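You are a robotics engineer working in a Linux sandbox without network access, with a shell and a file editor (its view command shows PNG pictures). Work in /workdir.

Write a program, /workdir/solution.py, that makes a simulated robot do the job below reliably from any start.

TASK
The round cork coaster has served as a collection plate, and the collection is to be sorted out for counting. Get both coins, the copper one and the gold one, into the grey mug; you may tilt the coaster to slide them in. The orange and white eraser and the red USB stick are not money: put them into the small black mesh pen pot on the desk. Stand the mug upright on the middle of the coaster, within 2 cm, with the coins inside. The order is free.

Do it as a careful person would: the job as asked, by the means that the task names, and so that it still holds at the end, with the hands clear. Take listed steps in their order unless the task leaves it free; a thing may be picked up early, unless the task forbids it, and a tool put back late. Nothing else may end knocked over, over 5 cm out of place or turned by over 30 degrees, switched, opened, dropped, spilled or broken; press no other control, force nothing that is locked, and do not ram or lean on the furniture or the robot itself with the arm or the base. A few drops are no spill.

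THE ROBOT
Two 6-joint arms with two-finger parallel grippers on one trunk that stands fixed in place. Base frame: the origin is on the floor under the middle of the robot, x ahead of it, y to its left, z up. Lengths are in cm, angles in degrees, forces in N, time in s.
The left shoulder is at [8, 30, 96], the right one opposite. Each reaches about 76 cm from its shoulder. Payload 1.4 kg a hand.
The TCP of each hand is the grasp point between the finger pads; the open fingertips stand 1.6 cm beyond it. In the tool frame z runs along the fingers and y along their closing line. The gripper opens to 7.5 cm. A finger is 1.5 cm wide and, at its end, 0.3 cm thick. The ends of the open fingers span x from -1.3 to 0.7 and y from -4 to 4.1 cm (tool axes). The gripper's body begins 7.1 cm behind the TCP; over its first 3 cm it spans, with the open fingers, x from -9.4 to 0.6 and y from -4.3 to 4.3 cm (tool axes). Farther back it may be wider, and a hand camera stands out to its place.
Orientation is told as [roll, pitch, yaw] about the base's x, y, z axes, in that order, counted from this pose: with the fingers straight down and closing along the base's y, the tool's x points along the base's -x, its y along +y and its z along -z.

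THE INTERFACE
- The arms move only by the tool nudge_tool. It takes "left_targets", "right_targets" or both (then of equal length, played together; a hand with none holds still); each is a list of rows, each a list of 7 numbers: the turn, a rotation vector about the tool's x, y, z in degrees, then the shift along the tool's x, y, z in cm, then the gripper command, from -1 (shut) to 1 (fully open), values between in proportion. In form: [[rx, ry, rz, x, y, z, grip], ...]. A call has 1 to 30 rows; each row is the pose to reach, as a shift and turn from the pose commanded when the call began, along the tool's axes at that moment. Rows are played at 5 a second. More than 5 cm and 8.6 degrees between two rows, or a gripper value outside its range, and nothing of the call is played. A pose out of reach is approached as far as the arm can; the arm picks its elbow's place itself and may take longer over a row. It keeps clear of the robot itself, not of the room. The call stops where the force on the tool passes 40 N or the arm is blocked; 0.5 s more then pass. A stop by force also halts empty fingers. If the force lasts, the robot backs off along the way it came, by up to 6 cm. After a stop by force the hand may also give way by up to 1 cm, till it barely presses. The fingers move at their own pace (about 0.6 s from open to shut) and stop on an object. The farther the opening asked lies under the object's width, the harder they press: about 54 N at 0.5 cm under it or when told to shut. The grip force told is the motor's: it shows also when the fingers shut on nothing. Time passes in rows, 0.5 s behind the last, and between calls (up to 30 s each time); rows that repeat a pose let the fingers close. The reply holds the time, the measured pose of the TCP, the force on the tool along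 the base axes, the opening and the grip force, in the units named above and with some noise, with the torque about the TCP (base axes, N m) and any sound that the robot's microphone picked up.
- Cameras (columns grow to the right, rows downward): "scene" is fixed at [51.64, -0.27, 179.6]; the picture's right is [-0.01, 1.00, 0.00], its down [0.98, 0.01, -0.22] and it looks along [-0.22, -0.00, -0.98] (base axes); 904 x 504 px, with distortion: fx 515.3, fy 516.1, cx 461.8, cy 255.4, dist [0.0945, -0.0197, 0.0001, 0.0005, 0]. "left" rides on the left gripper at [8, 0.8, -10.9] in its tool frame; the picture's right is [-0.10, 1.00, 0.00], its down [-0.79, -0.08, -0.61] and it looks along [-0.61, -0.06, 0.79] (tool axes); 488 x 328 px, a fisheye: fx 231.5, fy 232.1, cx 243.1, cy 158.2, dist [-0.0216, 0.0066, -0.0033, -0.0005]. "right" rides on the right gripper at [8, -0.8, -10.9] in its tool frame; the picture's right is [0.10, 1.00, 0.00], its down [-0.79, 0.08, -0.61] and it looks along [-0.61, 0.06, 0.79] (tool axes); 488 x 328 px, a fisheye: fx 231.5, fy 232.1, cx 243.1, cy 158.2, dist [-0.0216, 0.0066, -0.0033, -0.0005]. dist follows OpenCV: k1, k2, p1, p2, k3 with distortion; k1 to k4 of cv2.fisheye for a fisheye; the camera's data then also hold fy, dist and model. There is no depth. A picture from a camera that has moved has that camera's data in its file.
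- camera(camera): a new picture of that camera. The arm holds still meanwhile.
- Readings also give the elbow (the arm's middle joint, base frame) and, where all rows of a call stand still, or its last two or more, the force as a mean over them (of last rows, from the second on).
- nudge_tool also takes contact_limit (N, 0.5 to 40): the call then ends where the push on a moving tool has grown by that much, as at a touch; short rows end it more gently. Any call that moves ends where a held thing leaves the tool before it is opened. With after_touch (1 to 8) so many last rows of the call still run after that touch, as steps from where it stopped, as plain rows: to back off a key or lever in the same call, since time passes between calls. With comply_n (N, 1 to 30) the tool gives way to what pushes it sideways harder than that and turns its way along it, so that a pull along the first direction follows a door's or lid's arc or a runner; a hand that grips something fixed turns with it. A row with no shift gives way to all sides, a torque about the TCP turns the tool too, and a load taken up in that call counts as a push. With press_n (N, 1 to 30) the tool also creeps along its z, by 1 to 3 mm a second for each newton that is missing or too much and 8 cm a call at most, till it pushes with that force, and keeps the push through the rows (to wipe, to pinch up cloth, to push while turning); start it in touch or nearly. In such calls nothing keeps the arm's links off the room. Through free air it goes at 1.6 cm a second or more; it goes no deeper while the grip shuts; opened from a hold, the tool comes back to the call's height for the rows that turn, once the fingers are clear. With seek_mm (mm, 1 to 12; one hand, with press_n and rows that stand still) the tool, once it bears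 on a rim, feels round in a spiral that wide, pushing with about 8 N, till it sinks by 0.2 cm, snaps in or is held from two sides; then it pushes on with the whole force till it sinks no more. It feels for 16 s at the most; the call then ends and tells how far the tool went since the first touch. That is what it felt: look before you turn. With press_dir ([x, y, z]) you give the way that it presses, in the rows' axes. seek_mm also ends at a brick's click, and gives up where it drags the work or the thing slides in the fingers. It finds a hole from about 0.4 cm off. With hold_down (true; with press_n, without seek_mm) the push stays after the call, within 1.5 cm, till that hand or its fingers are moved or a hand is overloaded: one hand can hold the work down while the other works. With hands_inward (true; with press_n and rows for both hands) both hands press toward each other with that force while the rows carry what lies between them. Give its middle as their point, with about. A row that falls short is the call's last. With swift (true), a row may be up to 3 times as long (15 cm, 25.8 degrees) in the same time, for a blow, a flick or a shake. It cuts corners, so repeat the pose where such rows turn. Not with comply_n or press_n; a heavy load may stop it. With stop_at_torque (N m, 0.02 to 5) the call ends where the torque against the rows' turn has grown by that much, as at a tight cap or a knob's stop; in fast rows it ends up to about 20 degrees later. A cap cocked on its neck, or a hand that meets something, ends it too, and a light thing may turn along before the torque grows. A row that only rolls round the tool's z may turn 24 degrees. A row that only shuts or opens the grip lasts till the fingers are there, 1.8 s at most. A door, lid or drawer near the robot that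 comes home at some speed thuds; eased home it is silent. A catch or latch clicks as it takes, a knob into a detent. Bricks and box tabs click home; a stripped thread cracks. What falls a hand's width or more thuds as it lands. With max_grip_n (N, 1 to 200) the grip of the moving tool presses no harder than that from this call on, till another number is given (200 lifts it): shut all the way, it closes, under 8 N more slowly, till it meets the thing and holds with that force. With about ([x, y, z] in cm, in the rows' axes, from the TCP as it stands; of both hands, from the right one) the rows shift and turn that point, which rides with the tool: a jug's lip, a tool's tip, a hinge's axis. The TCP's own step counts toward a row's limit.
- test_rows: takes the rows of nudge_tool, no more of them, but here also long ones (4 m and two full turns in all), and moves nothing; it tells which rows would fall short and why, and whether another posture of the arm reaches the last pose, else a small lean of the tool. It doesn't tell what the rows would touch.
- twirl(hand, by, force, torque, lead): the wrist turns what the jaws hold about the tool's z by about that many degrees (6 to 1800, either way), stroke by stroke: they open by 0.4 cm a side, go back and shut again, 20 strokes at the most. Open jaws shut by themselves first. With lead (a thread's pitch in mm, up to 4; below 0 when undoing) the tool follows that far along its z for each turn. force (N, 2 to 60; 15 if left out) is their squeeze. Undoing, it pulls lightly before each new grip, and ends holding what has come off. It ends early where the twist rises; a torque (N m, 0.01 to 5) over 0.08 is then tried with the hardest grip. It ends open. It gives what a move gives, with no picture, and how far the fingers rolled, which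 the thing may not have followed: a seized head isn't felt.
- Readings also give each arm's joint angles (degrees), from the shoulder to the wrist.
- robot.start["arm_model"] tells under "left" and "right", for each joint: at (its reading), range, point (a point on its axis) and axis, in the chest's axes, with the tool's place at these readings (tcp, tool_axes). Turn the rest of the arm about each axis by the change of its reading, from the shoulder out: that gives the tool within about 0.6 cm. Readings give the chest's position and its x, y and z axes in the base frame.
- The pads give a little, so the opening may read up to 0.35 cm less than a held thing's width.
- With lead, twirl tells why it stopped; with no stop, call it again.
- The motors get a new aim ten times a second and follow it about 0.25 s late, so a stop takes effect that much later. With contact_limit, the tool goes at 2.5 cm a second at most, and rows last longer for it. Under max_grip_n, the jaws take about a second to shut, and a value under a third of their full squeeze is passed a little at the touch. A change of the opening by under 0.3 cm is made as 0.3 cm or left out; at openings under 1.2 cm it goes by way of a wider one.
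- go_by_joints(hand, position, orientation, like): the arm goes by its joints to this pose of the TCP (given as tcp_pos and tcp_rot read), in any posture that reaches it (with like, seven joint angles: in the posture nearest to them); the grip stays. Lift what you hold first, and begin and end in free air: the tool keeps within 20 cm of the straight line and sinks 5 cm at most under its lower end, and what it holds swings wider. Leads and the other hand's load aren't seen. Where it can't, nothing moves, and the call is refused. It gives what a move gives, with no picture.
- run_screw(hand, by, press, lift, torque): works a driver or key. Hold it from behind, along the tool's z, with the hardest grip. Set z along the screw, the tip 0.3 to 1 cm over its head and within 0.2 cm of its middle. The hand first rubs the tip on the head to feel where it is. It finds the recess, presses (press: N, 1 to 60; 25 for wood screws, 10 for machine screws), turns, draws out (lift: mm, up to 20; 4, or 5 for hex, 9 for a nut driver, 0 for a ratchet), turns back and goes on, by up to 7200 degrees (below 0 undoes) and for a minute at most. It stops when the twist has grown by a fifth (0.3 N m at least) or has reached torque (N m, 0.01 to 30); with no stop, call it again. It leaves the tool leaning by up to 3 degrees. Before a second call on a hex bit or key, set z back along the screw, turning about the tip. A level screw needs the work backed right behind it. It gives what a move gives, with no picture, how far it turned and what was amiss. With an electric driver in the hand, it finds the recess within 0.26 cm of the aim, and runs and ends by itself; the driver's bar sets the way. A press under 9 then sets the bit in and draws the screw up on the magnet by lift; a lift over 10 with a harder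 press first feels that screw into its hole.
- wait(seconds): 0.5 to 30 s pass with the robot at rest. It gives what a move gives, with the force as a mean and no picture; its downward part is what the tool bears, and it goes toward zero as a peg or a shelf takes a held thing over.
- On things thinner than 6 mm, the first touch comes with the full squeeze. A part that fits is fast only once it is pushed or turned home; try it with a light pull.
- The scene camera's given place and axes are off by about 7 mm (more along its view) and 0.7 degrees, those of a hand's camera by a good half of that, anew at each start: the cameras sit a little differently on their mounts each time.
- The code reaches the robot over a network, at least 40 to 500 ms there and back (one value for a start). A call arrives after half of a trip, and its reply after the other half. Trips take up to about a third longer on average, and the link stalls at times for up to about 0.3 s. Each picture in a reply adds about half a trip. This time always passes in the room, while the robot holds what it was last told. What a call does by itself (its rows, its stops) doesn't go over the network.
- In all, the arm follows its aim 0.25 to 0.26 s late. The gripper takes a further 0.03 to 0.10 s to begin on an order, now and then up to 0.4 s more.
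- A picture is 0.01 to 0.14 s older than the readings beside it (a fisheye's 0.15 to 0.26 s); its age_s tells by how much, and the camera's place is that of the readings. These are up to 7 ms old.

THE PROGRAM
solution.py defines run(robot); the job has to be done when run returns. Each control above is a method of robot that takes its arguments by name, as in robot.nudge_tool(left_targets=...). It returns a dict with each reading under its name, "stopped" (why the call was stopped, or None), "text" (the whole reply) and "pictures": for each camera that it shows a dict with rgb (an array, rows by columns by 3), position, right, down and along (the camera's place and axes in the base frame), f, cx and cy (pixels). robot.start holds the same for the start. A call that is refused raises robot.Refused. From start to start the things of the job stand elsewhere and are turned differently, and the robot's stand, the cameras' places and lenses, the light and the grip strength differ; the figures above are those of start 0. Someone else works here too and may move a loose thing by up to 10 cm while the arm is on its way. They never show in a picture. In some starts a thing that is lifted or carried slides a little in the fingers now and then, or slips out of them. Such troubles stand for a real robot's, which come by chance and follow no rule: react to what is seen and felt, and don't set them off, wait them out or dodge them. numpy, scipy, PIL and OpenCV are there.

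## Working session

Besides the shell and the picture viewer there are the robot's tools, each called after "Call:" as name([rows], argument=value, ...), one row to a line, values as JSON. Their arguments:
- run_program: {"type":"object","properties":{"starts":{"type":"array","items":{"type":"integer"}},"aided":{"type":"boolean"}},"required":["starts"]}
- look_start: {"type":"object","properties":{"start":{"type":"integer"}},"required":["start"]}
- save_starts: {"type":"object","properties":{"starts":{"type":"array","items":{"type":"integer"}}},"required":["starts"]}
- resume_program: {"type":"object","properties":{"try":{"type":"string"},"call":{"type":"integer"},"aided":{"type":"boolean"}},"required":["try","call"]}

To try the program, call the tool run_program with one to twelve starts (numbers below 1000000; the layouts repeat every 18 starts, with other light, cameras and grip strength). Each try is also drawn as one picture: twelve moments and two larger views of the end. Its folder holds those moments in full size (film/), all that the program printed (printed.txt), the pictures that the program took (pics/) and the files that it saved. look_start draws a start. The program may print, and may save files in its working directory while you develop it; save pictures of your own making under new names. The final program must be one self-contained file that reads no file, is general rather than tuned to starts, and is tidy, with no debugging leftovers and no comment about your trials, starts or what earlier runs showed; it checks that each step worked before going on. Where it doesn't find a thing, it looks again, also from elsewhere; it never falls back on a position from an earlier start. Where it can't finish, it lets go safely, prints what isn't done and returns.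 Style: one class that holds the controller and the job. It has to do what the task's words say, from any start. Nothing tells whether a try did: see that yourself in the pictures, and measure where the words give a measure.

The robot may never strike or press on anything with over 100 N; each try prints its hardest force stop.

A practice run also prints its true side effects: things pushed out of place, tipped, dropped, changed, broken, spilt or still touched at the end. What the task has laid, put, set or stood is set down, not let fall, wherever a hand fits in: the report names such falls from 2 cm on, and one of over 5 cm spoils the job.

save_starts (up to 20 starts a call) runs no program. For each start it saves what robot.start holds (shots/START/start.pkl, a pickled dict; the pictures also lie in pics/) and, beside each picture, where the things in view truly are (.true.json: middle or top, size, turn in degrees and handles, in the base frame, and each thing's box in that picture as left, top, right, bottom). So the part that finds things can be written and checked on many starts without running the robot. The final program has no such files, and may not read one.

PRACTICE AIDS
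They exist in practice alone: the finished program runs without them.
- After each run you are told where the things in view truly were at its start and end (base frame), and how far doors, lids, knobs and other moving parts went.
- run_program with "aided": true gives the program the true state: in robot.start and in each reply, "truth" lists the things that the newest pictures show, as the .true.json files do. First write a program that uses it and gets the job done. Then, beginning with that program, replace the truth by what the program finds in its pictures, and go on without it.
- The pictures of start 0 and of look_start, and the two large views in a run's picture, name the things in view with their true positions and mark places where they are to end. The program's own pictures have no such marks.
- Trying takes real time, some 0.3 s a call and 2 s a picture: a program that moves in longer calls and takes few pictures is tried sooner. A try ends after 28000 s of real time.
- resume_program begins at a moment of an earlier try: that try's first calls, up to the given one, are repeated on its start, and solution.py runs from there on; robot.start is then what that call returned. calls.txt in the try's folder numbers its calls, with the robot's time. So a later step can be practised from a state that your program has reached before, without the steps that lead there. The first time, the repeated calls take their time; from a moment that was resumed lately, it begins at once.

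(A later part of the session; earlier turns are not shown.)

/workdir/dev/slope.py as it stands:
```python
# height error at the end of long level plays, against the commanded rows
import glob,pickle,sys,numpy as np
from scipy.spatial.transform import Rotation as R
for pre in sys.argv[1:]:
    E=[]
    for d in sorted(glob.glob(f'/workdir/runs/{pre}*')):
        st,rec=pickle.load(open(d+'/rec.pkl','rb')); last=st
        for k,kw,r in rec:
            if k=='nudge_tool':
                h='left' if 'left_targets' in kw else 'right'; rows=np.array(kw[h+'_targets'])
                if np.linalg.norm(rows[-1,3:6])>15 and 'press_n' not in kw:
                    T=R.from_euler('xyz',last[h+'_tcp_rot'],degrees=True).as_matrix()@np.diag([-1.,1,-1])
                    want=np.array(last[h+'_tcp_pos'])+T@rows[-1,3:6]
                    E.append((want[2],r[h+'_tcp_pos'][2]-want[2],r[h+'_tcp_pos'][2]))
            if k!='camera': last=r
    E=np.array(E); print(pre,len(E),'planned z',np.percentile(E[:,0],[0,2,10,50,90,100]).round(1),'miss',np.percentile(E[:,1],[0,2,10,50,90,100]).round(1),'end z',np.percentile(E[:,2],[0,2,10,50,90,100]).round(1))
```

Call:
run_program(starts=[92,93,94,95,96,97])

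```text
start 92: the program ran to its end; ended at 309 s after 271 calls; force stops 0; side effects: none; picture: runs/030_start92/film.png
truly, at the start (base frame, cm): coin middle [46.4, 21.2, 75.7], turned 32.0 degrees; mug middle [45.7, 1.8, 79.7], turned -90.0 degrees; coin middle [49.8, 23.3, 75.7], turned 32.0 degrees; eraser middle [58.6, -4.2, 75.6], turned 167.0 degrees; pen pot middle [50.1, -20.5, 79.9], turned 143.0 degrees; red usb stick middle [46.5, -8.5, 75.4], turned 98.0 degrees; coaster top [47.8, 22.7, 75.6], turned 32.0 degrees; coaster middle [47.8, 22.7, 75.3], turned 32.0 degrees; socket block switch middle [47.8, -55.0, 79.1], turned to 7.0 degrees (shut -7.0, open 7.0); pen middle [68.3, 15.0, 75.5], turned -88.0 degrees; mouse dock plug middle [63.4, -55.0, 80.5], turned -90.0 degrees; paint brush middle [71.7, -21.5, 75.8], turned -99.0 degrees; buckle watch strap middle [72.3, 26.8, 75.2], turned to 0.9 degrees (shut -20.0, open 75.0); mouse dock lead middle [70.3, -45.7, 76.3]; smart watch middle [72.5, 21.5, 75.5], turned 2.0 degrees; blue phone middle [72.2, 40.5, 75.4], turned 11.0 degrees
truly, at the end (base frame, cm): mug middle [46.9, 21.8, 80.3], turned -105.0 degrees; coin middle [48.2, 24.7, 76.4], turned -165.0 degrees; eraser middle [50.1, -19.8, 76.5], turned -14.0 degrees; pen pot middle [50.2, -20.5, 79.9], turned 143.0 degrees; red usb stick middle [48.3, -21.5, 77.1], turned 109.0 degrees; coaster top [47.2, 23.3, 75.6], turned 30.0 degrees; coaster middle [47.2, 23.3, 75.3], turned 30.0 degrees; socket block switch middle [47.8, -55.0, 79.1], turned to 7.0 degrees (shut -7.0, open 7.0); pen middle [68.3, 15.0, 75.5], turned -88.0 degrees; paint brush middle [71.7, -21.5, 75.8], turned -99.0 degrees; mouse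 dock plug middle [63.4, -55.0, 80.5], turned -90.0 degrees; buckle watch strap middle [72.3, 26.8, 75.2], turned to 0.9 degrees (shut -20.0, open 75.0); smart watch middle [72.5, 21.5, 75.5], turned 2.0 degrees; mouse dock lead middle [70.3, -45.7, 76.3]; blue phone middle [72.2, 40.5, 75.4], turned 11.0 degrees; long watch strap middle [72.7, 15.0, 75.2], turned to 0.8 degrees (shut -20.0, open 75.0)
truly, parts that move: socket block switch turns from -7 (shut) to 7 (open) degrees: 7 at the start, 7 to 7 on the way, 7 at the end; buckle watch strap turns from -20 (shut) to 75 (open) degrees: 0.9 at the start, 0.9 to 0.9 on the way, 0.9 at the end; earbud case lid turns from 0 (shut) to 105 (open) degrees: -0 at the start, -0 to -0 on the way, -0 at the end; long watch strap turns from -20 (shut) to 75 (open) degrees: 0.8 at the start, 0.8 to 0.8 on the way, 0.8 at the end; space bar slides from 0 (shut) to 4 (open) mm: -0 at the start, -0 to -0 on the way, -0 at the end; control key slides from 0 (shut) to 4 (open) mm: -0 at the start, -0 to -0 on the way, -0 at the end; alt key slides from 0 (shut) to 4 (open) mm: -0 at the start, -0 to -0 on the way, -0 at the end; second alt key slides from 0 (shut) to 4 (open) mm: -0 at the start, -0 to -0 on the way, -0 at the end
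Setback: the mug slid in the fingers.
The job is done.
calls 271, clock 308, cpu 17

start 93: the program ran to its end; ended at 348 s after 240 calls; force stops 0; side effects: none; picture: runs/030_start93/film.png
truly, at the start (base frame, cm): coin middle [25.4, 3.6, 75.7], turned -144.0 degrees; mug middle [41.2, -4.3, 79.7], turned -45.0 degrees; coin middle [22.1, 1.2, 75.7], turned -144.0 degrees; eraser middle [50.6, -7.1, 75.6], turned -142.0 degrees; pen pot middle [61.9, -24.1, 79.9], turned 95.0 degrees; red usb stick middle [45.9, -22.6, 75.4], turned 143.0 degrees; coaster top [24.0, 2.0, 75.6], turned -144.0 degrees; buckle watch strap middle [39.2, 20.6, 75.2], turned to 0.9 degrees (shut -20.0, open 75.0); blue phone middle [29.5, 30.2, 75.4], turned 56.0 degrees; phone charging disc middle [56.0, 35.5, 88.1], turned to -0.0 degrees (shut 0.0, open 73.0); smart watch middle [43.1, 17.0, 75.5], turned 47.0 degrees; charging stand middle [58.9, 34.6, 81.7], turned -34.0 degrees; long watch strap middle [47.9, 12.5, 75.2], turned to 0.8 degrees (shut -20.0, open 75.0); pen middle [44.8, 9.4, 75.5], turned -43.0 degrees; control key middle [57.0, 14.9, 77.6], slid to -0.0 (shut 0.0, open 0.4); caps lock key middle [60.1, 17.2, 77.7], slid to -0.0 (shut 0.0, open 0.4)
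truly, at the end (base frame, cm): coin middle [23.0, 1.0, 76.4], turned 167.0 degrees; mug middle [24.7, 1.0, 80.3], turned -73.0 degrees; coin middle [23.3, 1.1, 76.6], turned 56.0 degrees; eraser middle [61.5, -24.1, 76.0], turned 89.0 degrees; pen pot middle [61.9, -24.1, 79.9], turned 94.0 degrees; red usb stick middle [63.8, -24.0, 76.3], turned -178.0 degrees; coaster top [24.1, 1.9, 75.6], turned -144.0 degrees; buckle watch strap middle [39.2, 20.6, 75.2], turned to 0.9 degrees (shut -20.0, open 75.0); phone charging disc middle [56.0, 35.5, 88.1], turned to -0.0 degrees (shut 0.0, open 73.0); blue phone middle [29.5, 30.2, 75.4], turned 56.0 degrees; smart watch middle [43.1, 17.0, 75.5], turned 47.0 degrees; charging stand middle [58.9, 34.6, 81.7], turned -34.0 degrees; long watch strap middle [47.9, 12.5, 75.2], turned to 0.8 degrees (shut -20.0, open 75.0); pen middle [44.8, 9.4, 75.5], turned -43.0 degrees; control key middle [57.0, 14.9, 77.6], slid to -0.0 (shut 0.0, open 0.4); caps lock key middle [60.1, 17.2, 77.7], slid to -0.0 (shut 0.0, open 0.4)
truly, parts that move: buckle watch strap turns from -20 (shut) to 75 (open) degrees: 0.9 at the start, 0.9 to 0.9 on the way, 0.9 at the end; phone charging disc turns from 0 (shut) to 73 (open) degrees: -0 at the start, -0 to -0 on the way, -0 at the end; long watch strap turns from -20 (shut) to 75 (open) degrees: 0.8 at the start, 0.8 to 0.8 on the way, 0.8 at the end; control key slides from 0 (shut) to 4 (open) mm: -0 at the start, -0 to -0 on the way, -0 at the end; caps lock key slides from 0 (shut) to 4 (open) mm: -0 at the start, -0 to -0 on the way, -0 at the end; earbud case lid turns from 0 (shut) to 105 (open) degrees: -0 at the start, -0 to -0 on the way, -0 at the end; shift key slides from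 0 (shut) to 4 (open) mm: -0 at the start, -0 to -0 on the way, -0 at the end; system key slides from 0 (shut) to 4 (open) mm: -0 at the start, -0 to -0 on the way, -0 at the end
Setback: the mug slid in the fingers.
The job is done.
calls 240, clock 347, cpu 14

start 94: the program ran to its end; ended at 287 s after 251 calls; force stops 0; side effects: none; picture: runs/030_start94/film.png
truly, at the start (base frame, cm): coin middle [29.8, 14.5, 75.7], turned 7.0 degrees; mug middle [44.8, 3.6, 79.7], turned -45.0 degrees; coin middle [33.7, 15.0, 75.7], turned 7.0 degrees; eraser middle [60.2, -0.8, 75.6], turned -25.0 degrees; pen pot middle [56.5, -11.7, 79.9], turned -111.0 degrees; red usb stick middle [45.9, -8.5, 75.4], turned 143.0 degrees; coaster top [31.7, 15.3, 75.6], turned 7.0 degrees; smart watch middle [43.1, 31.1, 75.5], turned 47.0 degrees; buckle watch strap middle [39.2, 34.8, 75.2], turned to 0.9 degrees (shut -20.0, open 75.0); pen middle [44.8, 23.5, 75.5], turned -43.0 degrees; long watch strap middle [47.9, 26.7, 75.2], turned to 0.8 degrees (shut -20.0, open 75.0); control key middle [57.0, 29.1, 77.6], slid to -0.0 (shut 0.0, open 0.4); coaster middle [31.7, 15.3, 75.3], turned 7.0 degrees; system key middle [58.6, 27.3, 77.6], slid to -0.0 (shut 0.0, open 0.4); blue phone middle [29.5, 44.3, 75.4], turned 56.0 degrees; shift key middle [59.1, 29.7, 77.6], slid to -0.0 (shut 0.0, open 0.4)
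truly, at the end (base frame, cm): coin middle [29.5, 16.5, 76.4], turned -3.0 degrees; mug middle [30.9, 14.7, 80.3], turned -55.0 degrees; coin middle [27.9, 15.9, 76.5], turned -147.0 degrees; eraser middle [56.6, -12.1, 76.0], turned -161.0 degrees; pen pot middle [56.5, -11.6, 79.9], turned -111.0 degrees; red usb stick middle [54.5, -10.9, 76.7], turned 109.0 degrees; coaster top [30.4, 15.1, 75.6], turned 2.0 degrees; smart watch middle [43.1, 31.1, 75.5], turned 47.0 degrees; buckle watch strap middle [39.2, 34.8, 75.2], turned to 0.9 degrees (shut -20.0, open 75.0); pen middle [44.8, 23.5, 75.5], turned -43.0 degrees; long watch strap middle [47.9, 26.7, 75.2], turned to 0.8 degrees (shut -20.0, open 75.0); control key middle [57.0, 29.1, 77.6], slid to -0.0 (shut 0.0, open 0.4); system key middle [58.6, 27.3, 77.6], slid to -0.0 (shut 0.0, open 0.4); shift key middle [59.1, 29.7, 77.6], slid to -0.0 (shut 0.0, open 0.4); coaster middle [30.4, 15.1, 75.3], turned 2.0 degrees; blue phone middle [29.5, 44.3, 75.4], turned 56.0 degrees
truly, parts that move: buckle watch strap turns from -20 (shut) to 75 (open) degrees: 0.9 at the start, 0.9 to 0.9 on the way, 0.9 at the end; long watch strap turns from -20 (shut) to 75 (open) degrees: 0.8 at the start, 0.8 to 0.8 on the way, 0.8 at the end; control key slides from 0 (shut) to 4 (open) mm: -0 at the start, -0 to -0 on the way, -0 at the end; system key slides from 0 (shut) to 4 (open) mm: -0 at the start, -0 to -0 on the way, -0 at the end; shift key slides from 0 (shut) to 4 (open) mm: -0 at the start, -0 to -0 on the way, -0 at the end; earbud case lid turns from 0 (shut) to 105 (open) degrees: -0 at the start, -0 to -0 on the way, -0 at the end; alt key slides from 0 (shut) to 4 (open) mm: -0 at the start, -0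 to -0 on the way, -0 at the end; space bar slides from 0 (shut) to 4 (open) mm: -0 at the start, -0 to -0 on the way, -0 at the end
Setback: the mug slid in the fingers.
The job is done.
calls 251, clock 287, cpu 16

start 95: the program ran to its end; ended at 233 s after 209 calls; force stops 0; side effects: none; picture: runs/030_start95/film.png
truly, at the start (base frame, cm): coin middle [28.9, 11.7, 75.7], turned -148.0 degrees; mug middle [39.1, -5.7, 79.7], turned -45.0 degrees; coin middle [25.5, 9.5, 75.7], turned -148.0 degrees; eraser middle [54.0, -1.1, 75.6], turned 173.0 degrees; pen pot middle [60.8, -20.1, 79.9], turned -69.0 degrees; red usb stick middle [45.9, -15.6, 75.4], turned 143.0 degrees; coaster top [27.4, 10.2, 75.6], turned -148.0 degrees; buckle watch strap middle [39.2, 27.7, 75.2], turned to 0.9 degrees (shut -20.0, open 75.0); smart watch middle [43.1, 24.0, 75.5], turned 47.0 degrees; blue phone middle [29.5, 37.3, 75.4], turned 56.0 degrees; long watch strap middle [47.9, 19.6, 75.2], turned to 0.8 degrees (shut -20.0, open 75.0); pen middle [44.8, 16.5, 75.5], turned -43.0 degrees; phone charging disc middle [56.0, 42.6, 88.1], turned to -0.0 degrees (shut 0.0, open 73.0); control key middle [57.0, 22.0, 77.6], slid to -0.0 (shut 0.0, open 0.4); shift key middle [59.1, 22.6, 77.6], slid to -0.0 (shut 0.0, open 0.4); caps lock key middle [60.1, 24.2, 77.7], slid to -0.0 (shut 0.0, open 0.4)
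truly, at the end (base frame, cm): coin middle [26.7, 9.9, 76.4], turned -149.0 degrees; mug middle [28.3, 8.5, 80.3], turned -44.0 degrees; coin middle [26.2, 10.4, 76.6], turned -109.0 degrees; eraser middle [61.1, -20.2, 76.0], turned -29.0 degrees; pen pot middle [60.8, -20.1, 79.9], turned -69.0 degrees; red usb stick middle [61.0, -18.1, 76.6], turned -119.0 degrees; coaster top [27.2, 9.7, 75.6], turned -148.0 degrees; buckle watch strap middle [39.2, 27.7, 75.2], turned to 0.9 degrees (shut -20.0, open 75.0); smart watch middle [43.1, 24.0, 75.5], turned 47.0 degrees; blue phone middle [29.5, 37.3, 75.4], turned 56.0 degrees; long watch strap middle [47.9, 19.6, 75.2], turned to 0.8 degrees (shut -20.0, open 75.0); pen middle [44.8, 16.5, 75.5], turned -43.0 degrees; phone charging disc middle [56.0, 42.6, 88.1], turned to -0.0 degrees (shut 0.0, open 73.0); control key middle [57.0, 22.0, 77.6], slid to -0.0 (shut 0.0, open 0.4); shift key middle [59.1, 22.6, 77.6], slid to -0.0 (shut 0.0, open 0.4); caps lock key middle [60.1, 24.2, 77.7], slid to -0.0 (shut 0.0, open 0.4)
truly, parts that move: buckle watch strap turns from -20 (shut) to 75 (open) degrees: 0.9 at the start, 0.9 to 0.9 on the way, 0.9 at the end; long watch strap turns from -20 (shut) to 75 (open) degrees: 0.8 at the start, 0.8 to 0.8 on the way, 0.8 at the end; phone charging disc turns from 0 (shut) to 73 (open) degrees: -0 at the start, -0 to -0 on the way, -0 at the end; control key slides from 0 (shut) to 4 (open) mm: -0 at the start, -0 to -0 on the way, -0 at the end; shift key slides from 0 (shut) to 4 (open) mm: -0 at the start, -0 to -0 on the way, -0 at the end; caps lock key slides from 0 (shut) to 4 (open) mm: -0 at the start, -0 to -0 on the way, -0 at the end; earbud case lid turns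 from 0 (shut) to 105 (open) degrees: -0 at the start, -0 to -0 on the way, -0 at the end; alt key slides from 0 (shut) to 4 (open) mm: -0 at the start, -0 to -0 on the way, -0 at the end
The job is done.
calls 209, clock 232, cpu 12

start 96: the program ran to its end; ended at 304 s after 235 calls; force stops 0; side effects: none; picture: runs/030_start96/film.png
truly, at the start (base frame, cm): coin middle [23.1, 23.1, 75.7], turned -22.0 degrees; mug middle [39.0, -2.5, 79.7], turned -45.0 degrees; coin middle [26.8, 21.6, 75.7], turned -22.0 degrees; eraser middle [56.6, -7.7, 75.6], turned 60.0 degrees; pen pot middle [59.8, -20.0, 79.9], turned -61.0 degrees; red usb stick middle [45.9, -15.6, 75.4], turned 143.0 degrees; coaster top [25.2, 22.8, 75.6], turned -22.0 degrees; buckle watch strap middle [39.2, 27.7, 75.2], turned to 0.9 degrees (shut -20.0, open 75.0); smart watch middle [43.1, 24.0, 75.5], turned 47.0 degrees; blue phone middle [29.5, 37.3, 75.4], turned 56.0 degrees; long watch strap middle [47.9, 19.6, 75.2], turned to 0.8 degrees (shut -20.0, open 75.0); pen middle [44.8, 16.5, 75.5], turned -43.0 degrees; phone charging disc middle [56.0, 42.6, 88.1], turned to -0.0 degrees (shut 0.0, open 73.0); coaster middle [25.2, 22.8, 75.3], turned -22.0 degrees; control key middle [57.0, 22.0, 77.6], slid to -0.0 (shut 0.0, open 0.4); shift key middle [59.1, 22.6, 77.6], slid to -0.0 (shut 0.0, open 0.4)
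truly, at the end (base frame, cm): coin middle [24.7, 23.5, 76.6], turned -21.0 degrees; mug middle [26.6, 22.0, 80.3], turned -51.0 degrees; eraser middle [60.3, -20.3, 76.0], turned -119.0 degrees; pen pot middle [59.7, -20.0, 79.9], turned -61.0 degrees; red usb stick middle [60.4, -19.1, 77.0], turned -17.0 degrees; buckle watch strap middle [39.2, 27.7, 75.2], turned to 0.9 degrees (shut -20.0, open 75.0); smart watch middle [43.1, 24.0, 75.5], turned 47.0 degrees; blue phone middle [29.5, 37.3, 75.4], turned 56.0 degrees; long watch strap middle [47.9, 19.6, 75.2], turned to 0.8 degrees (shut -20.0, open 75.0); pen middle [44.8, 16.5, 75.5], turned -43.0 degrees; coaster middle [25.4, 23.0, 75.3], turned -22.0 degrees; control key middle [57.0, 22.0, 77.6], slid to -0.0 (shut 0.0, open 0.4); shift key middle [59.1, 22.6, 77.6], slid to -0.0 (shut 0.0, open 0.4); caps lock key middle [60.1, 24.2, 77.7], slid to -0.0 (shut 0.0, open 0.4); system key middle [58.6, 20.2, 77.6], slid to -0.0 (shut 0.0, open 0.4); tab key middle [61.4, 25.7, 77.8], slid to -0.0 (shut 0.0, open 0.4)
truly, parts that move: buckle watch strap turns from -20 (shut) to 75 (open) degrees: 0.9 at the start, 0.9 to 0.9 on the way, 0.9 at the end; long watch strap turns from -20 (shut) to 75 (open) degrees: 0.8 at the start, 0.8 to 0.8 on the way, 0.8 at the end; phone charging disc turns from 0 (shut) to 73 (open) degrees: -0 at the start, -0 to -0 on the way, -0 at the end; control key slides from 0 (shut) to 4 (open) mm: -0 at the start, -0 to -0 on the way, -0 at the end; shift key slides from 0 (shut) to 4 (open) mm: -0 at the start, -0 to -0 on the way, -0 at the end; system key slides from 0 (shut) to 4 (open) mm: -0 at the start, -0 to -0 on the way, -0 at the end; earbud case lid turns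 from 0 (shut) to 105 (open) degrees: -0 at the start, -0 to -0 on the way, -0 at the end; alt key slides from 0 (shut) to 4 (open) mm: -0 at the start, -0 to -0 on the way, -0 at the end
The job is done.
calls 235, clock 304, cpu 15

start 97: the program ran to its end; ended at 259 s after 216 calls; force stops 0; side effects: none; picture: runs/030_start97/film.png
truly, at the start (base frame, cm): coin middle [25.1, -3.5, 75.7], turned 21.0 degrees; mug middle [38.7, 3.0, 79.7], turned -45.0 degrees; coin middle [28.8, -2.1, 75.7], turned 21.0 degrees; eraser middle [58.2, -12.2, 75.6], turned -2.0 degrees; pen pot middle [59.3, -28.9, 79.9], turned -12.0 degrees; red usb stick middle [45.9, -22.6, 75.4], turned 143.0 degrees; coaster top [26.8, -2.3, 75.6], turned 21.0 degrees; buckle watch strap middle [39.2, 20.6, 75.2], turned to 0.9 degrees (shut -20.0, open 75.0); blue phone middle [29.5, 30.2, 75.4], turned 56.0 degrees; phone charging disc middle [56.0, 35.5, 88.1], turned to -0.0 degrees (shut 0.0, open 73.0); smart watch middle [43.1, 17.0, 75.5], turned 47.0 degrees; charging stand middle [58.9, 34.6, 81.7], turned -34.0 degrees; long watch strap middle [47.9, 12.5, 75.2], turned to 0.8 degrees (shut -20.0, open 75.0); pen middle [44.8, 9.4, 75.5], turned -43.0 degrees; control key middle [57.0, 14.9, 77.6], slid to -0.0 (shut 0.0, open 0.4); caps lock key middle [60.1, 17.2, 77.7], slid to -0.0 (shut 0.0, open 0.4)
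truly, at the end (base frame, cm): coin middle [27.3, -1.6, 76.6], turned -8.0 degrees; mug middle [27.5, -3.8, 80.3], turned -72.0 degrees; coin middle [27.1, -2.3, 76.4], turned -4.0 degrees; eraser middle [59.4, -28.5, 76.0], turned 147.0 degrees; pen pot middle [59.3, -28.9, 79.9], turned -12.0 degrees; red usb stick middle [60.4, -29.4, 77.0], turned -98.0 degrees; coaster top [27.1, -2.5, 75.6], turned 21.0 degrees; buckle watch strap middle [39.2, 20.6, 75.2], turned to 0.9 degrees (shut -20.0, open 75.0); blue phone middle [29.5, 30.2, 75.4], turned 56.0 degrees; phone charging disc middle [56.0, 35.5, 88.1], turned to -0.0 degrees (shut 0.0, open 73.0); smart watch middle [43.1, 17.0, 75.5], turned 47.0 degrees; charging stand middle [58.9, 34.6, 81.7], turned -34.0 degrees; long watch strap middle [47.9, 12.5, 75.2], turned to 0.8 degrees (shut -20.0, open 75.0); pen middle [44.8, 9.4, 75.5], turned -43.0 degrees; control key middle [57.0, 14.9, 77.6], slid to -0.0 (shut 0.0, open 0.4); caps lock key middle [60.1, 17.2, 77.7], slid to -0.0 (shut 0.0, open 0.4)
truly, parts that move: buckle watch strap turns from -20 (shut) to 75 (open) degrees: 0.9 at the start, 0.9 to 0.9 on the way, 0.9 at the end; phone charging disc turns from 0 (shut) to 73 (open) degrees: -0 at the start, -0 to -0 on the way, -0 at the end; long watch strap turns from -20 (shut) to 75 (open) degrees: 0.8 at the start, 0.8 to 0.8 on the way, 0.8 at the end; control key slides from 0 (shut) to 4 (open) mm: -0 at the start, -0 to -0 on the way, -0 at the end; caps lock key slides from 0 (shut) to 4 (open) mm: -0 at the start, -0 to -0 on the way, -0 at the end; earbud case lid turns from 0 (shut) to 105 (open) degrees: -0 at the start, -0 to -0 on the way, -0 at the end; system key slides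 from 0 (shut) to 4 (open) mm: -0 at the start, -0 to -0 on the way, -0 at the end; shift key slides from 0 (shut) to 4 (open) mm: -0 at the start, -0 to -0 on the way, -0 at the end
The job is done.
calls 216, clock 258, cpu 12
```

```bash
cd /workdir; for r in 92 93 94; do n=$(./lg 030_start$r | grep '!!!' | head -1 | cut -d' ' -f1); echo "== $r"; ./lg 030_start$r $((n-9)) $((n+4)) -m | cut -c1-200; done; python3 dev/slope.py 030; n=$(./lg 030_start92 | tail -1 | cut -d' ' -f1); ls runs/030_start92/pics | tail -2
```

```text
== 92
116 held_rim <left> => [44.8,3.8,84.5]  [(mug,0.91),(share,0.5,[0.6,-0.0,-0.2])]
117 . l 3r  -> [45.5,18.7,85.4] [2.2,-22.5,10.2] w=0.55 F=[3.9,-2.4,-3.1]
119 held_rim <left> => [44.7,3.8,84.5]  [(mug,0.87),(share,0.5,[0.5,-0.1,-0.3])]
120 . l 3r  -> [45.8,21.7,85.4] [2.1,-22.4,10.3] w=0.55 F=[5.1,-1.6,-2.8]
122 held_rim <left> => [44.7,3.8,84.5]  [(mug,0.97),(share,0.56,[0.6,-0.1,-0.3])]
123 . l 3r  -> [46.6,24.3,86.1] [1.4,-24.3,10.5] w=0.37 F=[3.7,-0.3,-2.1]
123 mind_slip left
124 !!! RuntimeError('the mug slid in the fingers')
124 set_down left 3
125 . l 9r {'press_n': 4} -> [46.6,24.3,85.4] [1.2,-24.6,10.5] w=0.37 F=[-0.6,-0.1,2.8]
126 . l 4r {'press_n': 5} -> [46.6,24.2,85.3] [1.0,-24.7,10.4] w=0.37 F=[1.3,-0.9,4.7]
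126 release left 3
127 . l 2r  -> [46.6,24.2,85.4] [1.1,-24.7,10.3] w=3.37 F=[-0.1,0.4,-0.4]
128 . l 4r  -> [46.9,24.2,88.3] [0.6,-25.3,10.6] w=3.37 F=[2.8,-0.3,-1.2]
== 93
97 . r 2r  -> [39.2,-0.2,84.2] [-1.7,-13.5,8.6] w=3.59 F=[0.9,-1.0,2.0]
97 grasp right mug (0.10,1.50) 200 <(72,3)>
98 . r 2r {'max_grip_n': 200} -> [39.2,-0.2,84.2] [-1.8,-13.6,8.5] w=0.53 F=[-0.3,-1.0,2.2]
98 take_up right
99 . r 1r  -> [39.2,-0.2,84.2] [-1.8,-13.6,8.5] w=0.53 F=[-7.4,-6.4,-1.6]
100 . r 1r  -> [38.7,-0.6,84.5] [-2.7,-12.2,8.7] w=0.53 F=[-3.3,-4.4,-4.2]
101 . r 1r  -> [39.0,-0.3,84.8] [-2.3,-12.6,8.4] w=0.53 F=[1.9,1.8,-3.0]
102 . r 1r  -> [39.1,-0.1,85.1] [-1.8,-12.7,8.5] w=0.53 F=[-2.0,-1.0,-5.7]
103 . r 1r  -> [39.2,-0.0,85.9] [-1.5,-13.8,8.4] w=0.53 F=[-1.6,-0.8,-5.2]
103 carry right [21.9,5.3,86.0] y8/l15/r-0
104 . r 3r  -> [36.5,0.8,86.2] [-1.4,-13.8,8.7] w=0.53 F=[8.0,7.9,-2.8]
105 . r 3r  -> [33.9,1.7,86.1] [-1.4,-14.4,8.7] w=1.03 F=[2.9,3.9,-1.4]
105 mind_slip right
106 !!! RuntimeError('the mug slid in the fingers')
106 set_down right 3
107 . r 9r {'press_n': 4} -> [33.9,1.8,84.9] [-0.9,-15.2,8.3] w=0.44 F=[1.3,0.9,2.2]
108 . r 4r {'press_n': 5} -> [33.9,1.9,84.9] [-0.9,-15.3,8.3] w=0.44 F=[1.0,1.8,3.4]
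108 release right 3
109 . r 2r  -> [34.1,2.1,84.7] [-0.4,-15.9,8.2] w=3.43 F=[0.8,0.9,1.4]
110 . r 4r  -> [34.0,1.9,87.7] [-1.3,-15.2,8.5] w=3.43 F=[-2.9,-4.1,-3.0]
== 94
133 <left> mug: [30.8,14.3,85.1] 310.00 sh[-0.4,0.4,-0.7] [(mug,1.02),(share,0.86,[-0.8,0.4,-0.0])]
134 notice_moves {'pen pot'} => ()  [(pen pot,0.58)]
134 workable {[30.5,18.0,84.2] swing=0.00 left cost=0.67 y-2/l15/r-0} carry the mug to the coaster =>
135 . l 1r  -> [31.1,17.6,88.7] [1.5,-19.5,-2.9] w=3.59 F=[0.5,-0.9,2.9]
135 lower left [30.5,18.0,84.2] y-2/l15/r-0
136 . l 2r  -> [31.0,17.6,87.0] [2.0,-19.6,-2.7] w=3.59 F=[0.0,0.8,2.2]
137 . l 2r  -> [30.9,17.6,85.3] [2.0,-19.5,-3.0] w=3.59 F=[-0.1,-0.4,1.6]
137 grasp left mug (0.10,1.50) 200 <(72,3)>
138 . l 2r {'max_grip_n': 200} -> [30.9,17.7,85.3] [2.1,-19.4,-3.0] w=0.5 F=[-0.1,0.3,2.4]
138 take_up left
139 . l 1r  -> [30.7,17.8,85.4] [2.5,-18.7,-3.1] w=0.5 F=[-1.0,0.1,-3.2]
140 . l 1r  -> [30.3,18.0,85.8] [2.8,-18.1,-3.2] w=0.63 F=[0.0,0.2,-4.0]
140 mind_slip left
141 !!! RuntimeError('the mug slid in the fingers')
141 set_down left 3
142 . l 9r {'press_n': 4} -> [30.7,17.9,85.6] [2.4,-19.1,-3.2] w=0.46 F=[-0.2,1.4,3.7]
143 . l 4r {'press_n': 5} -> [30.7,17.9,85.5] [2.4,-19.3,-3.2] w=0.46 F=[-0.8,0.9,5.2]
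143 release left 3
144 . l 2r  -> [31.1,17.6,85.4] [2.0,-20.2,-3.2] w=3.46 F=[-0.2,0.9,2.4]
145 . l 4r  -> [30.9,17.8,88.6] [2.4,-19.2,-3.4] w=3.46 F=[-0.4,0.7,-3.8]
145 place_mug
145 survey mug coaster
145 travel left [39.1,30.5,87.9] y0/l-4/r-2 within=1.00
030 88 planned z [89.2 89.4 89.8 90.1 90.7 90.9] miss [-1.  -0.8 -0.4  0.1  0.8  1.4] end z [88.7 88.9 89.7 90.4 91.1 91.6]
299_scene.json
299_scene.png
```

View /workdir/runs/030_start92/film.png

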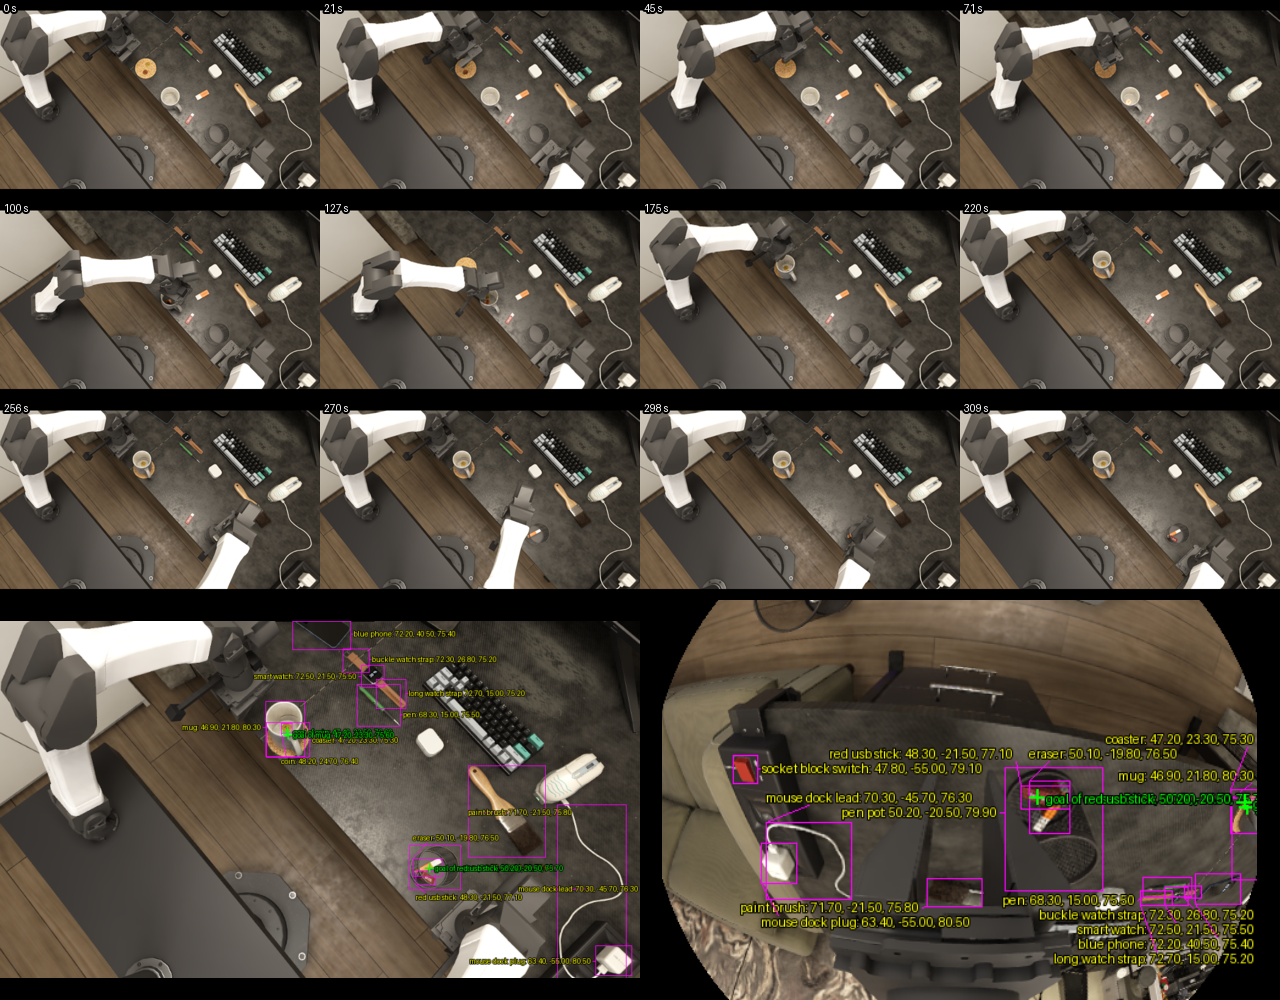

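```bash
cd /workdir; cp -r src dev/src_030; ./lg 030_start92 124 200 | grep 'left> mug\|right> mug' | cut -c1-90; awk 'length>120{print FILENAME":"FNR": "length": "$0}' src/*.py; python3 -m pyflakes src/../solution.py 2>&1 | head
```

```text
136 <left> mug 12 True: [47.3,20.1,84.9] 270.00 sh[-0.3,-0.5,0.1] [(mug,0.95),(share,0.73,
141 <left> mug: [47.3,20.1,84.9] 270.00 sh[-0.2,-0.5,0.1] [(mug,0.97),(share,0.81,[-0.5,-0
168 <left> mug: [48.4,22.6,85.1] 260.00 sh[-0.1,-0.3,0.1] [(mug,0.96),(share,0.78,[-0.2,-0
src/b_vision.py:336: 122:     lines = [on_fingers(line, opening).reshape(2, -1, 3)[side] for line in (FINGER_FRONT, FINGER_BACK) for side in (0, 1)]
src/d_job.py:493: 122:         for place in self.no_coins + [self.places[name] for name in ("mug", "pen pot", "coaster") if name in self.places]:
src/d_job.py:735: 121:                 if apart(place, self.places["mug"]) > reach or all(self.plan_pinch(h, place)["cost"] > 9 for h in HANDS):
src/d_job.py:756: 126:         costs = (ways / 120) ** 2 + sum(5 * (np.linalg.norm(spots - coin, axis=1) < COIN_RADIUS + 1.2) for coin in self.coins)
src/d_job.py:855: 121:         """Looks for the coaster past the held mug. That view and the one of the mug count alike for the hand's shift."""
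python3.13: No module named pyflakes
```

```bash
cd /workdir; ./sheet 030_start92 136 141 168 125 145 190 2>&1 | tail -1; ./lg 030_start92 124 200 | grep '<scene>' | head -5 | cut -c1-60; ./sheet 030_start92 136 141 168
```

```text
KeyError: 125
132 <scene> mug 12 True: [47.6,20.4,84.5] 270.00 [(mug,0.85)
132 <scene> coaster 12 True: NO  [(coaster,0.43)]
132 <scene> coaster None True: NO  [(coaster,0.44)]
134 <scene> coaster 12 True: NO  [(coaster,0.28)]
134 <scene> coaster None True: NO  [(coaster,0.44)]
```

View /workdir/dev/v.png

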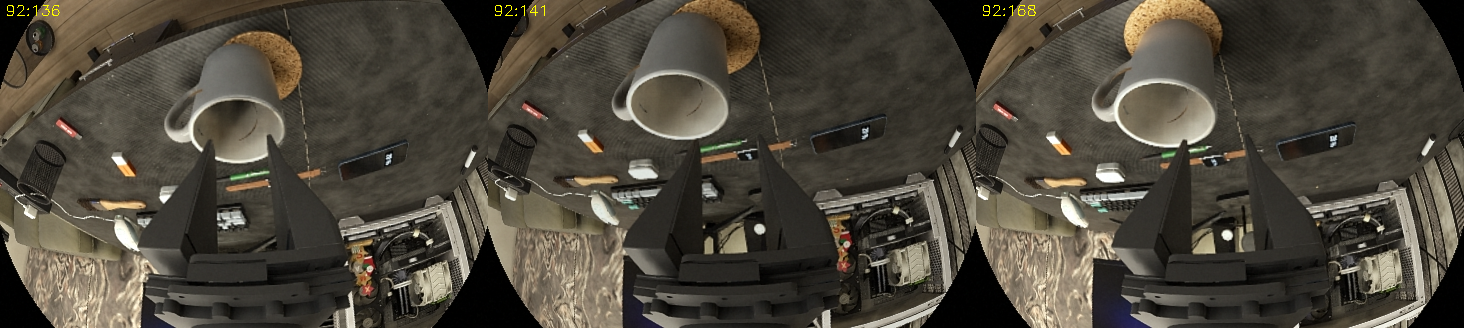

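```bash
cd /workdir; ls; wc -l src/*.py; cat build.sh; awk 'length>120 {print FILENAME": "FNR": "length}' src/*.py; grep -n DEBUG src/*.py
```

```text
build.sh
dev
lg
pics
runs
sheet
shots
solution.py
src
start0
  100 src/a_head.py
  370 src/b_vision.py
   99 src/c_arm.py
 1033 src/d_job.py
 1602 total
#!/bin/bash
# usage: build.sh [extra dev files]
cd /workdir; cat src/a_head.py src/b_vision.py src/c_arm.py src/d_job.py dev/tail.py "$@" > solution.py; python3 -m py_compile solution.py && rm -rf __pycache__
src/b_vision.py: 336: 122
src/d_job.py: 493: 122
src/d_job.py: 735: 121
src/d_job.py: 756: 126
src/d_job.py: 855: 121
src/b_vision.py:216:    DEBUG.append((name, round(float(score), 2)))
src/b_vision.py:229:    DEBUG.append(('share', round(share, 2), error.round(1).tolist()))
src/b_vision.py:252:            DEBUG.append((round(float(doubt), 2), pose[0][:2].round(1).tolist())); DEBUG.sort(key=lambda d: str(d[0]))
src/b_vision.py:317:        DEBUG.append(('peak', round(float(score.max()), 2), found[-1][:2].round(1).tolist()))
src/b_vision.py:370:DEBUG = []; DEBUG2 = []
src/d_job.py:629:            DEBUG.append(('high', round(float(too_high), 2), (miss @ tool).round(2)[:2].tolist()))
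src/d_job.py:965:            DEBUG.append(('area', round(area, 1)))
```

```bash
cd /workdir; cat src/a_head.py; cat src/c_arm.py
```

```text
"""Sorts out the collection plate: coins into the mug, the mug onto the coaster,
the eraser and the USB stick into the pen pot.

The scene camera finds the things roughly. Before every touch the hand's own camera
finds them again, because the arms stand a little off their readings and things get moved.
Lengths are in cm; angles are in degrees unless they are joint angles.
"""
import cv2
import numpy as np
from scipy.optimize import least_squares
from scipy.spatial.transform import Rotation

HANDS = ("left", "right")
UP = np.array([0.0, 0.0, 1.0])

# The desk and the things on it.
DESK = 75.0
COASTER_RADIUS, COASTER_THICK = 5.0, 0.6
COIN_RADIUS, COIN_THICK = 1.2, 0.2
MUG_RADIUS, MUG_WALL, MUG_HEIGHT = 3.9, 0.4, 9.5
MUG_OUTLINE_SHIFT = 1.9  # the handle draws the middle of the mug's outline this far off its axis
POT_RADIUS, POT_HEIGHT = 4.0, 9.8
BARS = {  # whole length, length of the coloured part, width, height, hue of the coloured part
    "eraser": dict(length=6.2, coloured=4.0, width=2.2, height=1.2, hue=(14, 62), sleeve=True),
    "USB stick": dict(length=5.4, coloured=4.2, width=1.8, height=0.8, hue=(-25, 13), sleeve=False),
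}
THINGS = ("mug", "coaster", "pen pot", *BARS)
LEAST_SCORES = {  # the match that a round thing needs at its last place, near it, and anywhere else
    "coaster": (0.45, 0.45, 0.6), "mug": (0.6, 0.6, 0.75), "pen pot": (0.36, 0.46, 0.51)}

# The robot. Shapes of the hand are in tool axes, with y counted from the face of a finger.
FULL_OPEN, TIP = 7.5, 1.6
FINGER_FRONT = np.array([[0.55, 0.29, 1.6], [0.55, 0.45, 0.8], [0.55, 0.6, 0], [0.55, 0.77, -1],
                         [0.55, 1.18, -2], [0.55, 1.59, -3], [0.55, 2.02, -4], [0.55, 2.38, -5]])
FINGER_BACK = np.array([[-0.6, 0.03, 1.6], [-1.16, 0.05, 1], [-2.09, 0.08, 0], [-3.01, 0.13, -1],
                        [-3.93, 0.2, -2], [-4.85, 0.24, -3]])
PLATE_FRONT, PLATE_SIDE, PLATE_BOTTOM, PLATE_TOP = 16.3, 41.0, 85.0, 89.8
WORK_MIDDLE, WORK_REACH = np.array([42.0, -16.0, DESK]), 56
SHOULDERS, ARM_REACH = np.array([[8.0, 30.0], [8.0, -30.0]]), 70

# How things are handled.
TRAVEL_HEIGHT = 90.0
COIN_OPENING, RIM_OPENING, BAR_CLEARANCE = 3.7, 3.6, 1.4
RIM_GRIP_DEPTH = 2.4
MUG_LIFT = 2.0  # clears the coaster and flat clutter, and leaves a slipping mug little room to swing
LANDING_DRIFT = 0.3  # the soft wrist springs ahead as the mug's weight comes off it
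OUT_OF_THE_CORNER = np.array([2.0, 0, 0])
NEAR = 12  # a thing is first looked for within this distance of where it was last seen
COIN_IN_HAND = np.array([[-COIN_RADIUS, 0, TIP], [COIN_RADIUS, 0, TIP]])


# ------------------------------------------------------------------ geometry

def unit(degrees):
    """Level unit vectors with the given headings."""
    angle = np.radians(degrees)
    return np.stack([np.cos(angle), np.sin(angle), np.zeros_like(angle)], -1)


def heading(vector):
    return np.degrees(np.arctan2(vector[..., 1], vector[..., 0]))


def wrapped(degrees, period=360):
    return (degrees + period / 2) % period - period / 2


def at_height(xy, z):
    return np.array([xy[0], xy[1], z], float)


def apart(a, b):
    """Level distance between two places."""
    return float(np.hypot(a[0] - b[0], a[1] - b[1]))


def turn(vector):
    return Rotation.from_rotvec(vector, degrees=True).as_matrix()


def turn_vector(matrix):
    return Rotation.from_matrix(matrix).as_rotvec(degrees=True)


def tool_axes(yaw, lean=0.0, roll=0.0):
    """The tool's axes as columns. With a positive lean the fingers point ahead along the yaw."""
    angles = np.stack(np.broadcast_arrays(roll, -lean, yaw), -1)
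    return Rotation.from_euler("xyz", angles, degrees=True).as_matrix() @ np.diag([-1.0, 1, -1])


def along_line(corners, count):
    """Points spread over each piece of a polyline."""
    share = (np.arange(count) + 0.5) / count
    return (corners[:-1, None] + np.diff(corners, axis=0)[:, None] * share[:, None]).reshape(-1, 3)


def on_fingers(points, opening):
    """Points of one finger's shape, placed on both fingers."""
    return np.vstack([(points + [0, opening / 2, 0]) * [1, side, 1] for side in (-1, 1)])


# ------------------------------------------------------------------ the arms

def arm_of(start, hand):
    """The arm's model in the base frame, with the joint ranges that the plans keep to."""
    model = {key: np.array(value, float) for key, value in start["arm_model"][hand].items()}
    used = np.linalg.norm(model["axis"], axis=1) > 0.5
    chest, origin = np.array(start["chest axes"]).T, np.array(start["chest position"])
    axes = model["axis"][used] @ chest.T
    limits = model["range"][used] + [4, -4]
    limits[1, 0], limits[2, 0], limits[3, 1] = -12, 20, 68  # elbow not far back, arm not straight, wrist not folded
    return dict(used=used, at=np.radians(model["at"][used]), limits=np.radians(limits),
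                points=model["point"][used] @ chest.T + origin, axes=axes / np.linalg.norm(axes, axis=1)[:, None],
                tcp=chest @ model["tcp"] + origin, tool=Rotation.from_matrix(chest @ model["tool_axes"].T).as_matrix())


def forward(arm, joints):
    """For rows of joint angles: the TCP, the tool's axes, and a point and the axis of each joint."""
    rotation, shift = np.tile(np.eye(3), (len(joints), 1, 1)), np.zeros((len(joints), 3))
    points, axes = [], []
    for point, axis, angle in zip(arm["points"], arm["axes"], (joints - arm["at"]).T):
        points.append(rotation @ point + shift)
        axes.append(rotation @ axis)
        rotation = rotation @ Rotation.from_rotvec(np.outer(angle, axis)).as_matrix()
        shift = points[-1] - rotation @ point
    return rotation @ arm["tcp"] + shift, rotation @ arm["tool"], np.stack(points, 1), np.stack(axes, 1)


def inverse(arm, positions, tools):
    """Joint angles for rows of tool poses, and which of the poses they reach."""
    joints = np.tile(arm["at"], (len(positions), 1))
    joints[:, 0] = np.radians(heading(positions - arm["points"][0])) * arm["axes"][0, 2]
    for _ in range(25):
        tcp, tool, points, axes = forward(arm, joints)
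        miss = np.hstack([positions - tcp, 20 * Rotation.from_matrix(tools @ tool.swapaxes(1, 2)).as_rotvec()])
        if np.abs(miss).max() < 0.02:
            break
        jacobian = np.concatenate([np.cross(axes, tcp[:, None] - points), 20 * axes], 2)
        step = np.linalg.solve(jacobian @ jacobian.swapaxes(1, 2) + np.eye(6), jacobian @ miss[..., None])[..., 0]
        step *= 0.5 / np.maximum(np.abs(step).max(1, keepdims=True), 0.5)
        joints = np.clip(joints + step, *arm["limits"].T)
    return joints, np.abs(miss).max(1) < 0.1


def finger_shape(opening):
    """Points along the edges of both fingers."""
    front = np.vstack([FINGER_FRONT, [0.55, 2.6, -7.1]])
    back = np.vstack([FINGER_BACK, [-9.4, 0.3, -7.1]])
    edges = [np.vstack([line[:1], along_line(line, 2), line[-1:]]) for line in (front, front * [1, 0, 1], back)]
    return on_fingers(np.vstack(edges), opening)


def hand_shape(hand, opening):
    """Balls that stand for the fingers, the gripper's body and the camera: middles and radii."""
    fingers = finger_shape(opening)
    body = box(np.linspace(-9.4, 0.6, 5), np.linspace(-4.3, 4.3, 4), [-7.1, -10])
    side = 0.8 if hand == "left" else -0.8
    balls = np.array([[8, side, -10.9, 1.9], [5, side, -11.5, 1.2], [2, side, -12, 1.2],
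                      [-4.4, 0, -13, 2.9], [-4.4, 0, -17, 2.9]])
    return np.vstack([fingers, body, balls[:, :3]]), np.r_[np.zeros(len(fingers) + len(body)), balls[:, 3]]


def handle_points(rim, way):
    return rim + np.outer([4.9, 6.0, 6.9, 6.9], unit(way)) - np.outer([2.2, 2.2, 3.2, 5.0], UP)


def distance_to_tube(points, top, radius, wall):
    offset = points - top
    sideways = np.abs(np.hypot(offset[..., 0], offset[..., 1]) - radius + wall / 2) - wall / 2
    return np.hypot(np.maximum(sideways, 0), np.maximum(offset[..., 2], 0))


def choices(*values):
    """All combinations of the values, as one array for each."""
    return [grid.ravel() for grid in np.meshgrid(*[np.asarray(v, float) for v in values], indexing="ij")]


def resting_positions(place, floor, tools, aims, opening):
    """TCP positions that put each tool's point of aim over the place, with the fingertips on the floor."""
    tips = on_fingers(np.array([FINGER_FRONT[0], FINGER_BACK[0]]), opening)
    positions = place - (tools @ aims[..., None])[..., 0]
    positions[:, 2] = floor - (tools[:, 2] @ tips.T).min(1)
    return positions


def in_rows(start, path, pace):
    """The path of poses from the start, cut into steps that make a row each."""
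    rows = []
    for position, tool in path:
        shift, twist = position - start[0], turn_vector(tool @ start[1].T)
        count = max(1, int(np.ceil(max(np.linalg.norm(shift) / pace, np.linalg.norm(twist) / 5.5))))
        rows += [(start[0] + shift * k / count, turn(twist * k / count) @ start[1]) for k in range(1, count + 1)]
        start = position, tool
    return rows


def angle_between(tool, other):
    return np.linalg.norm(turn_vector(tool @ other.T), axis=-1)
```

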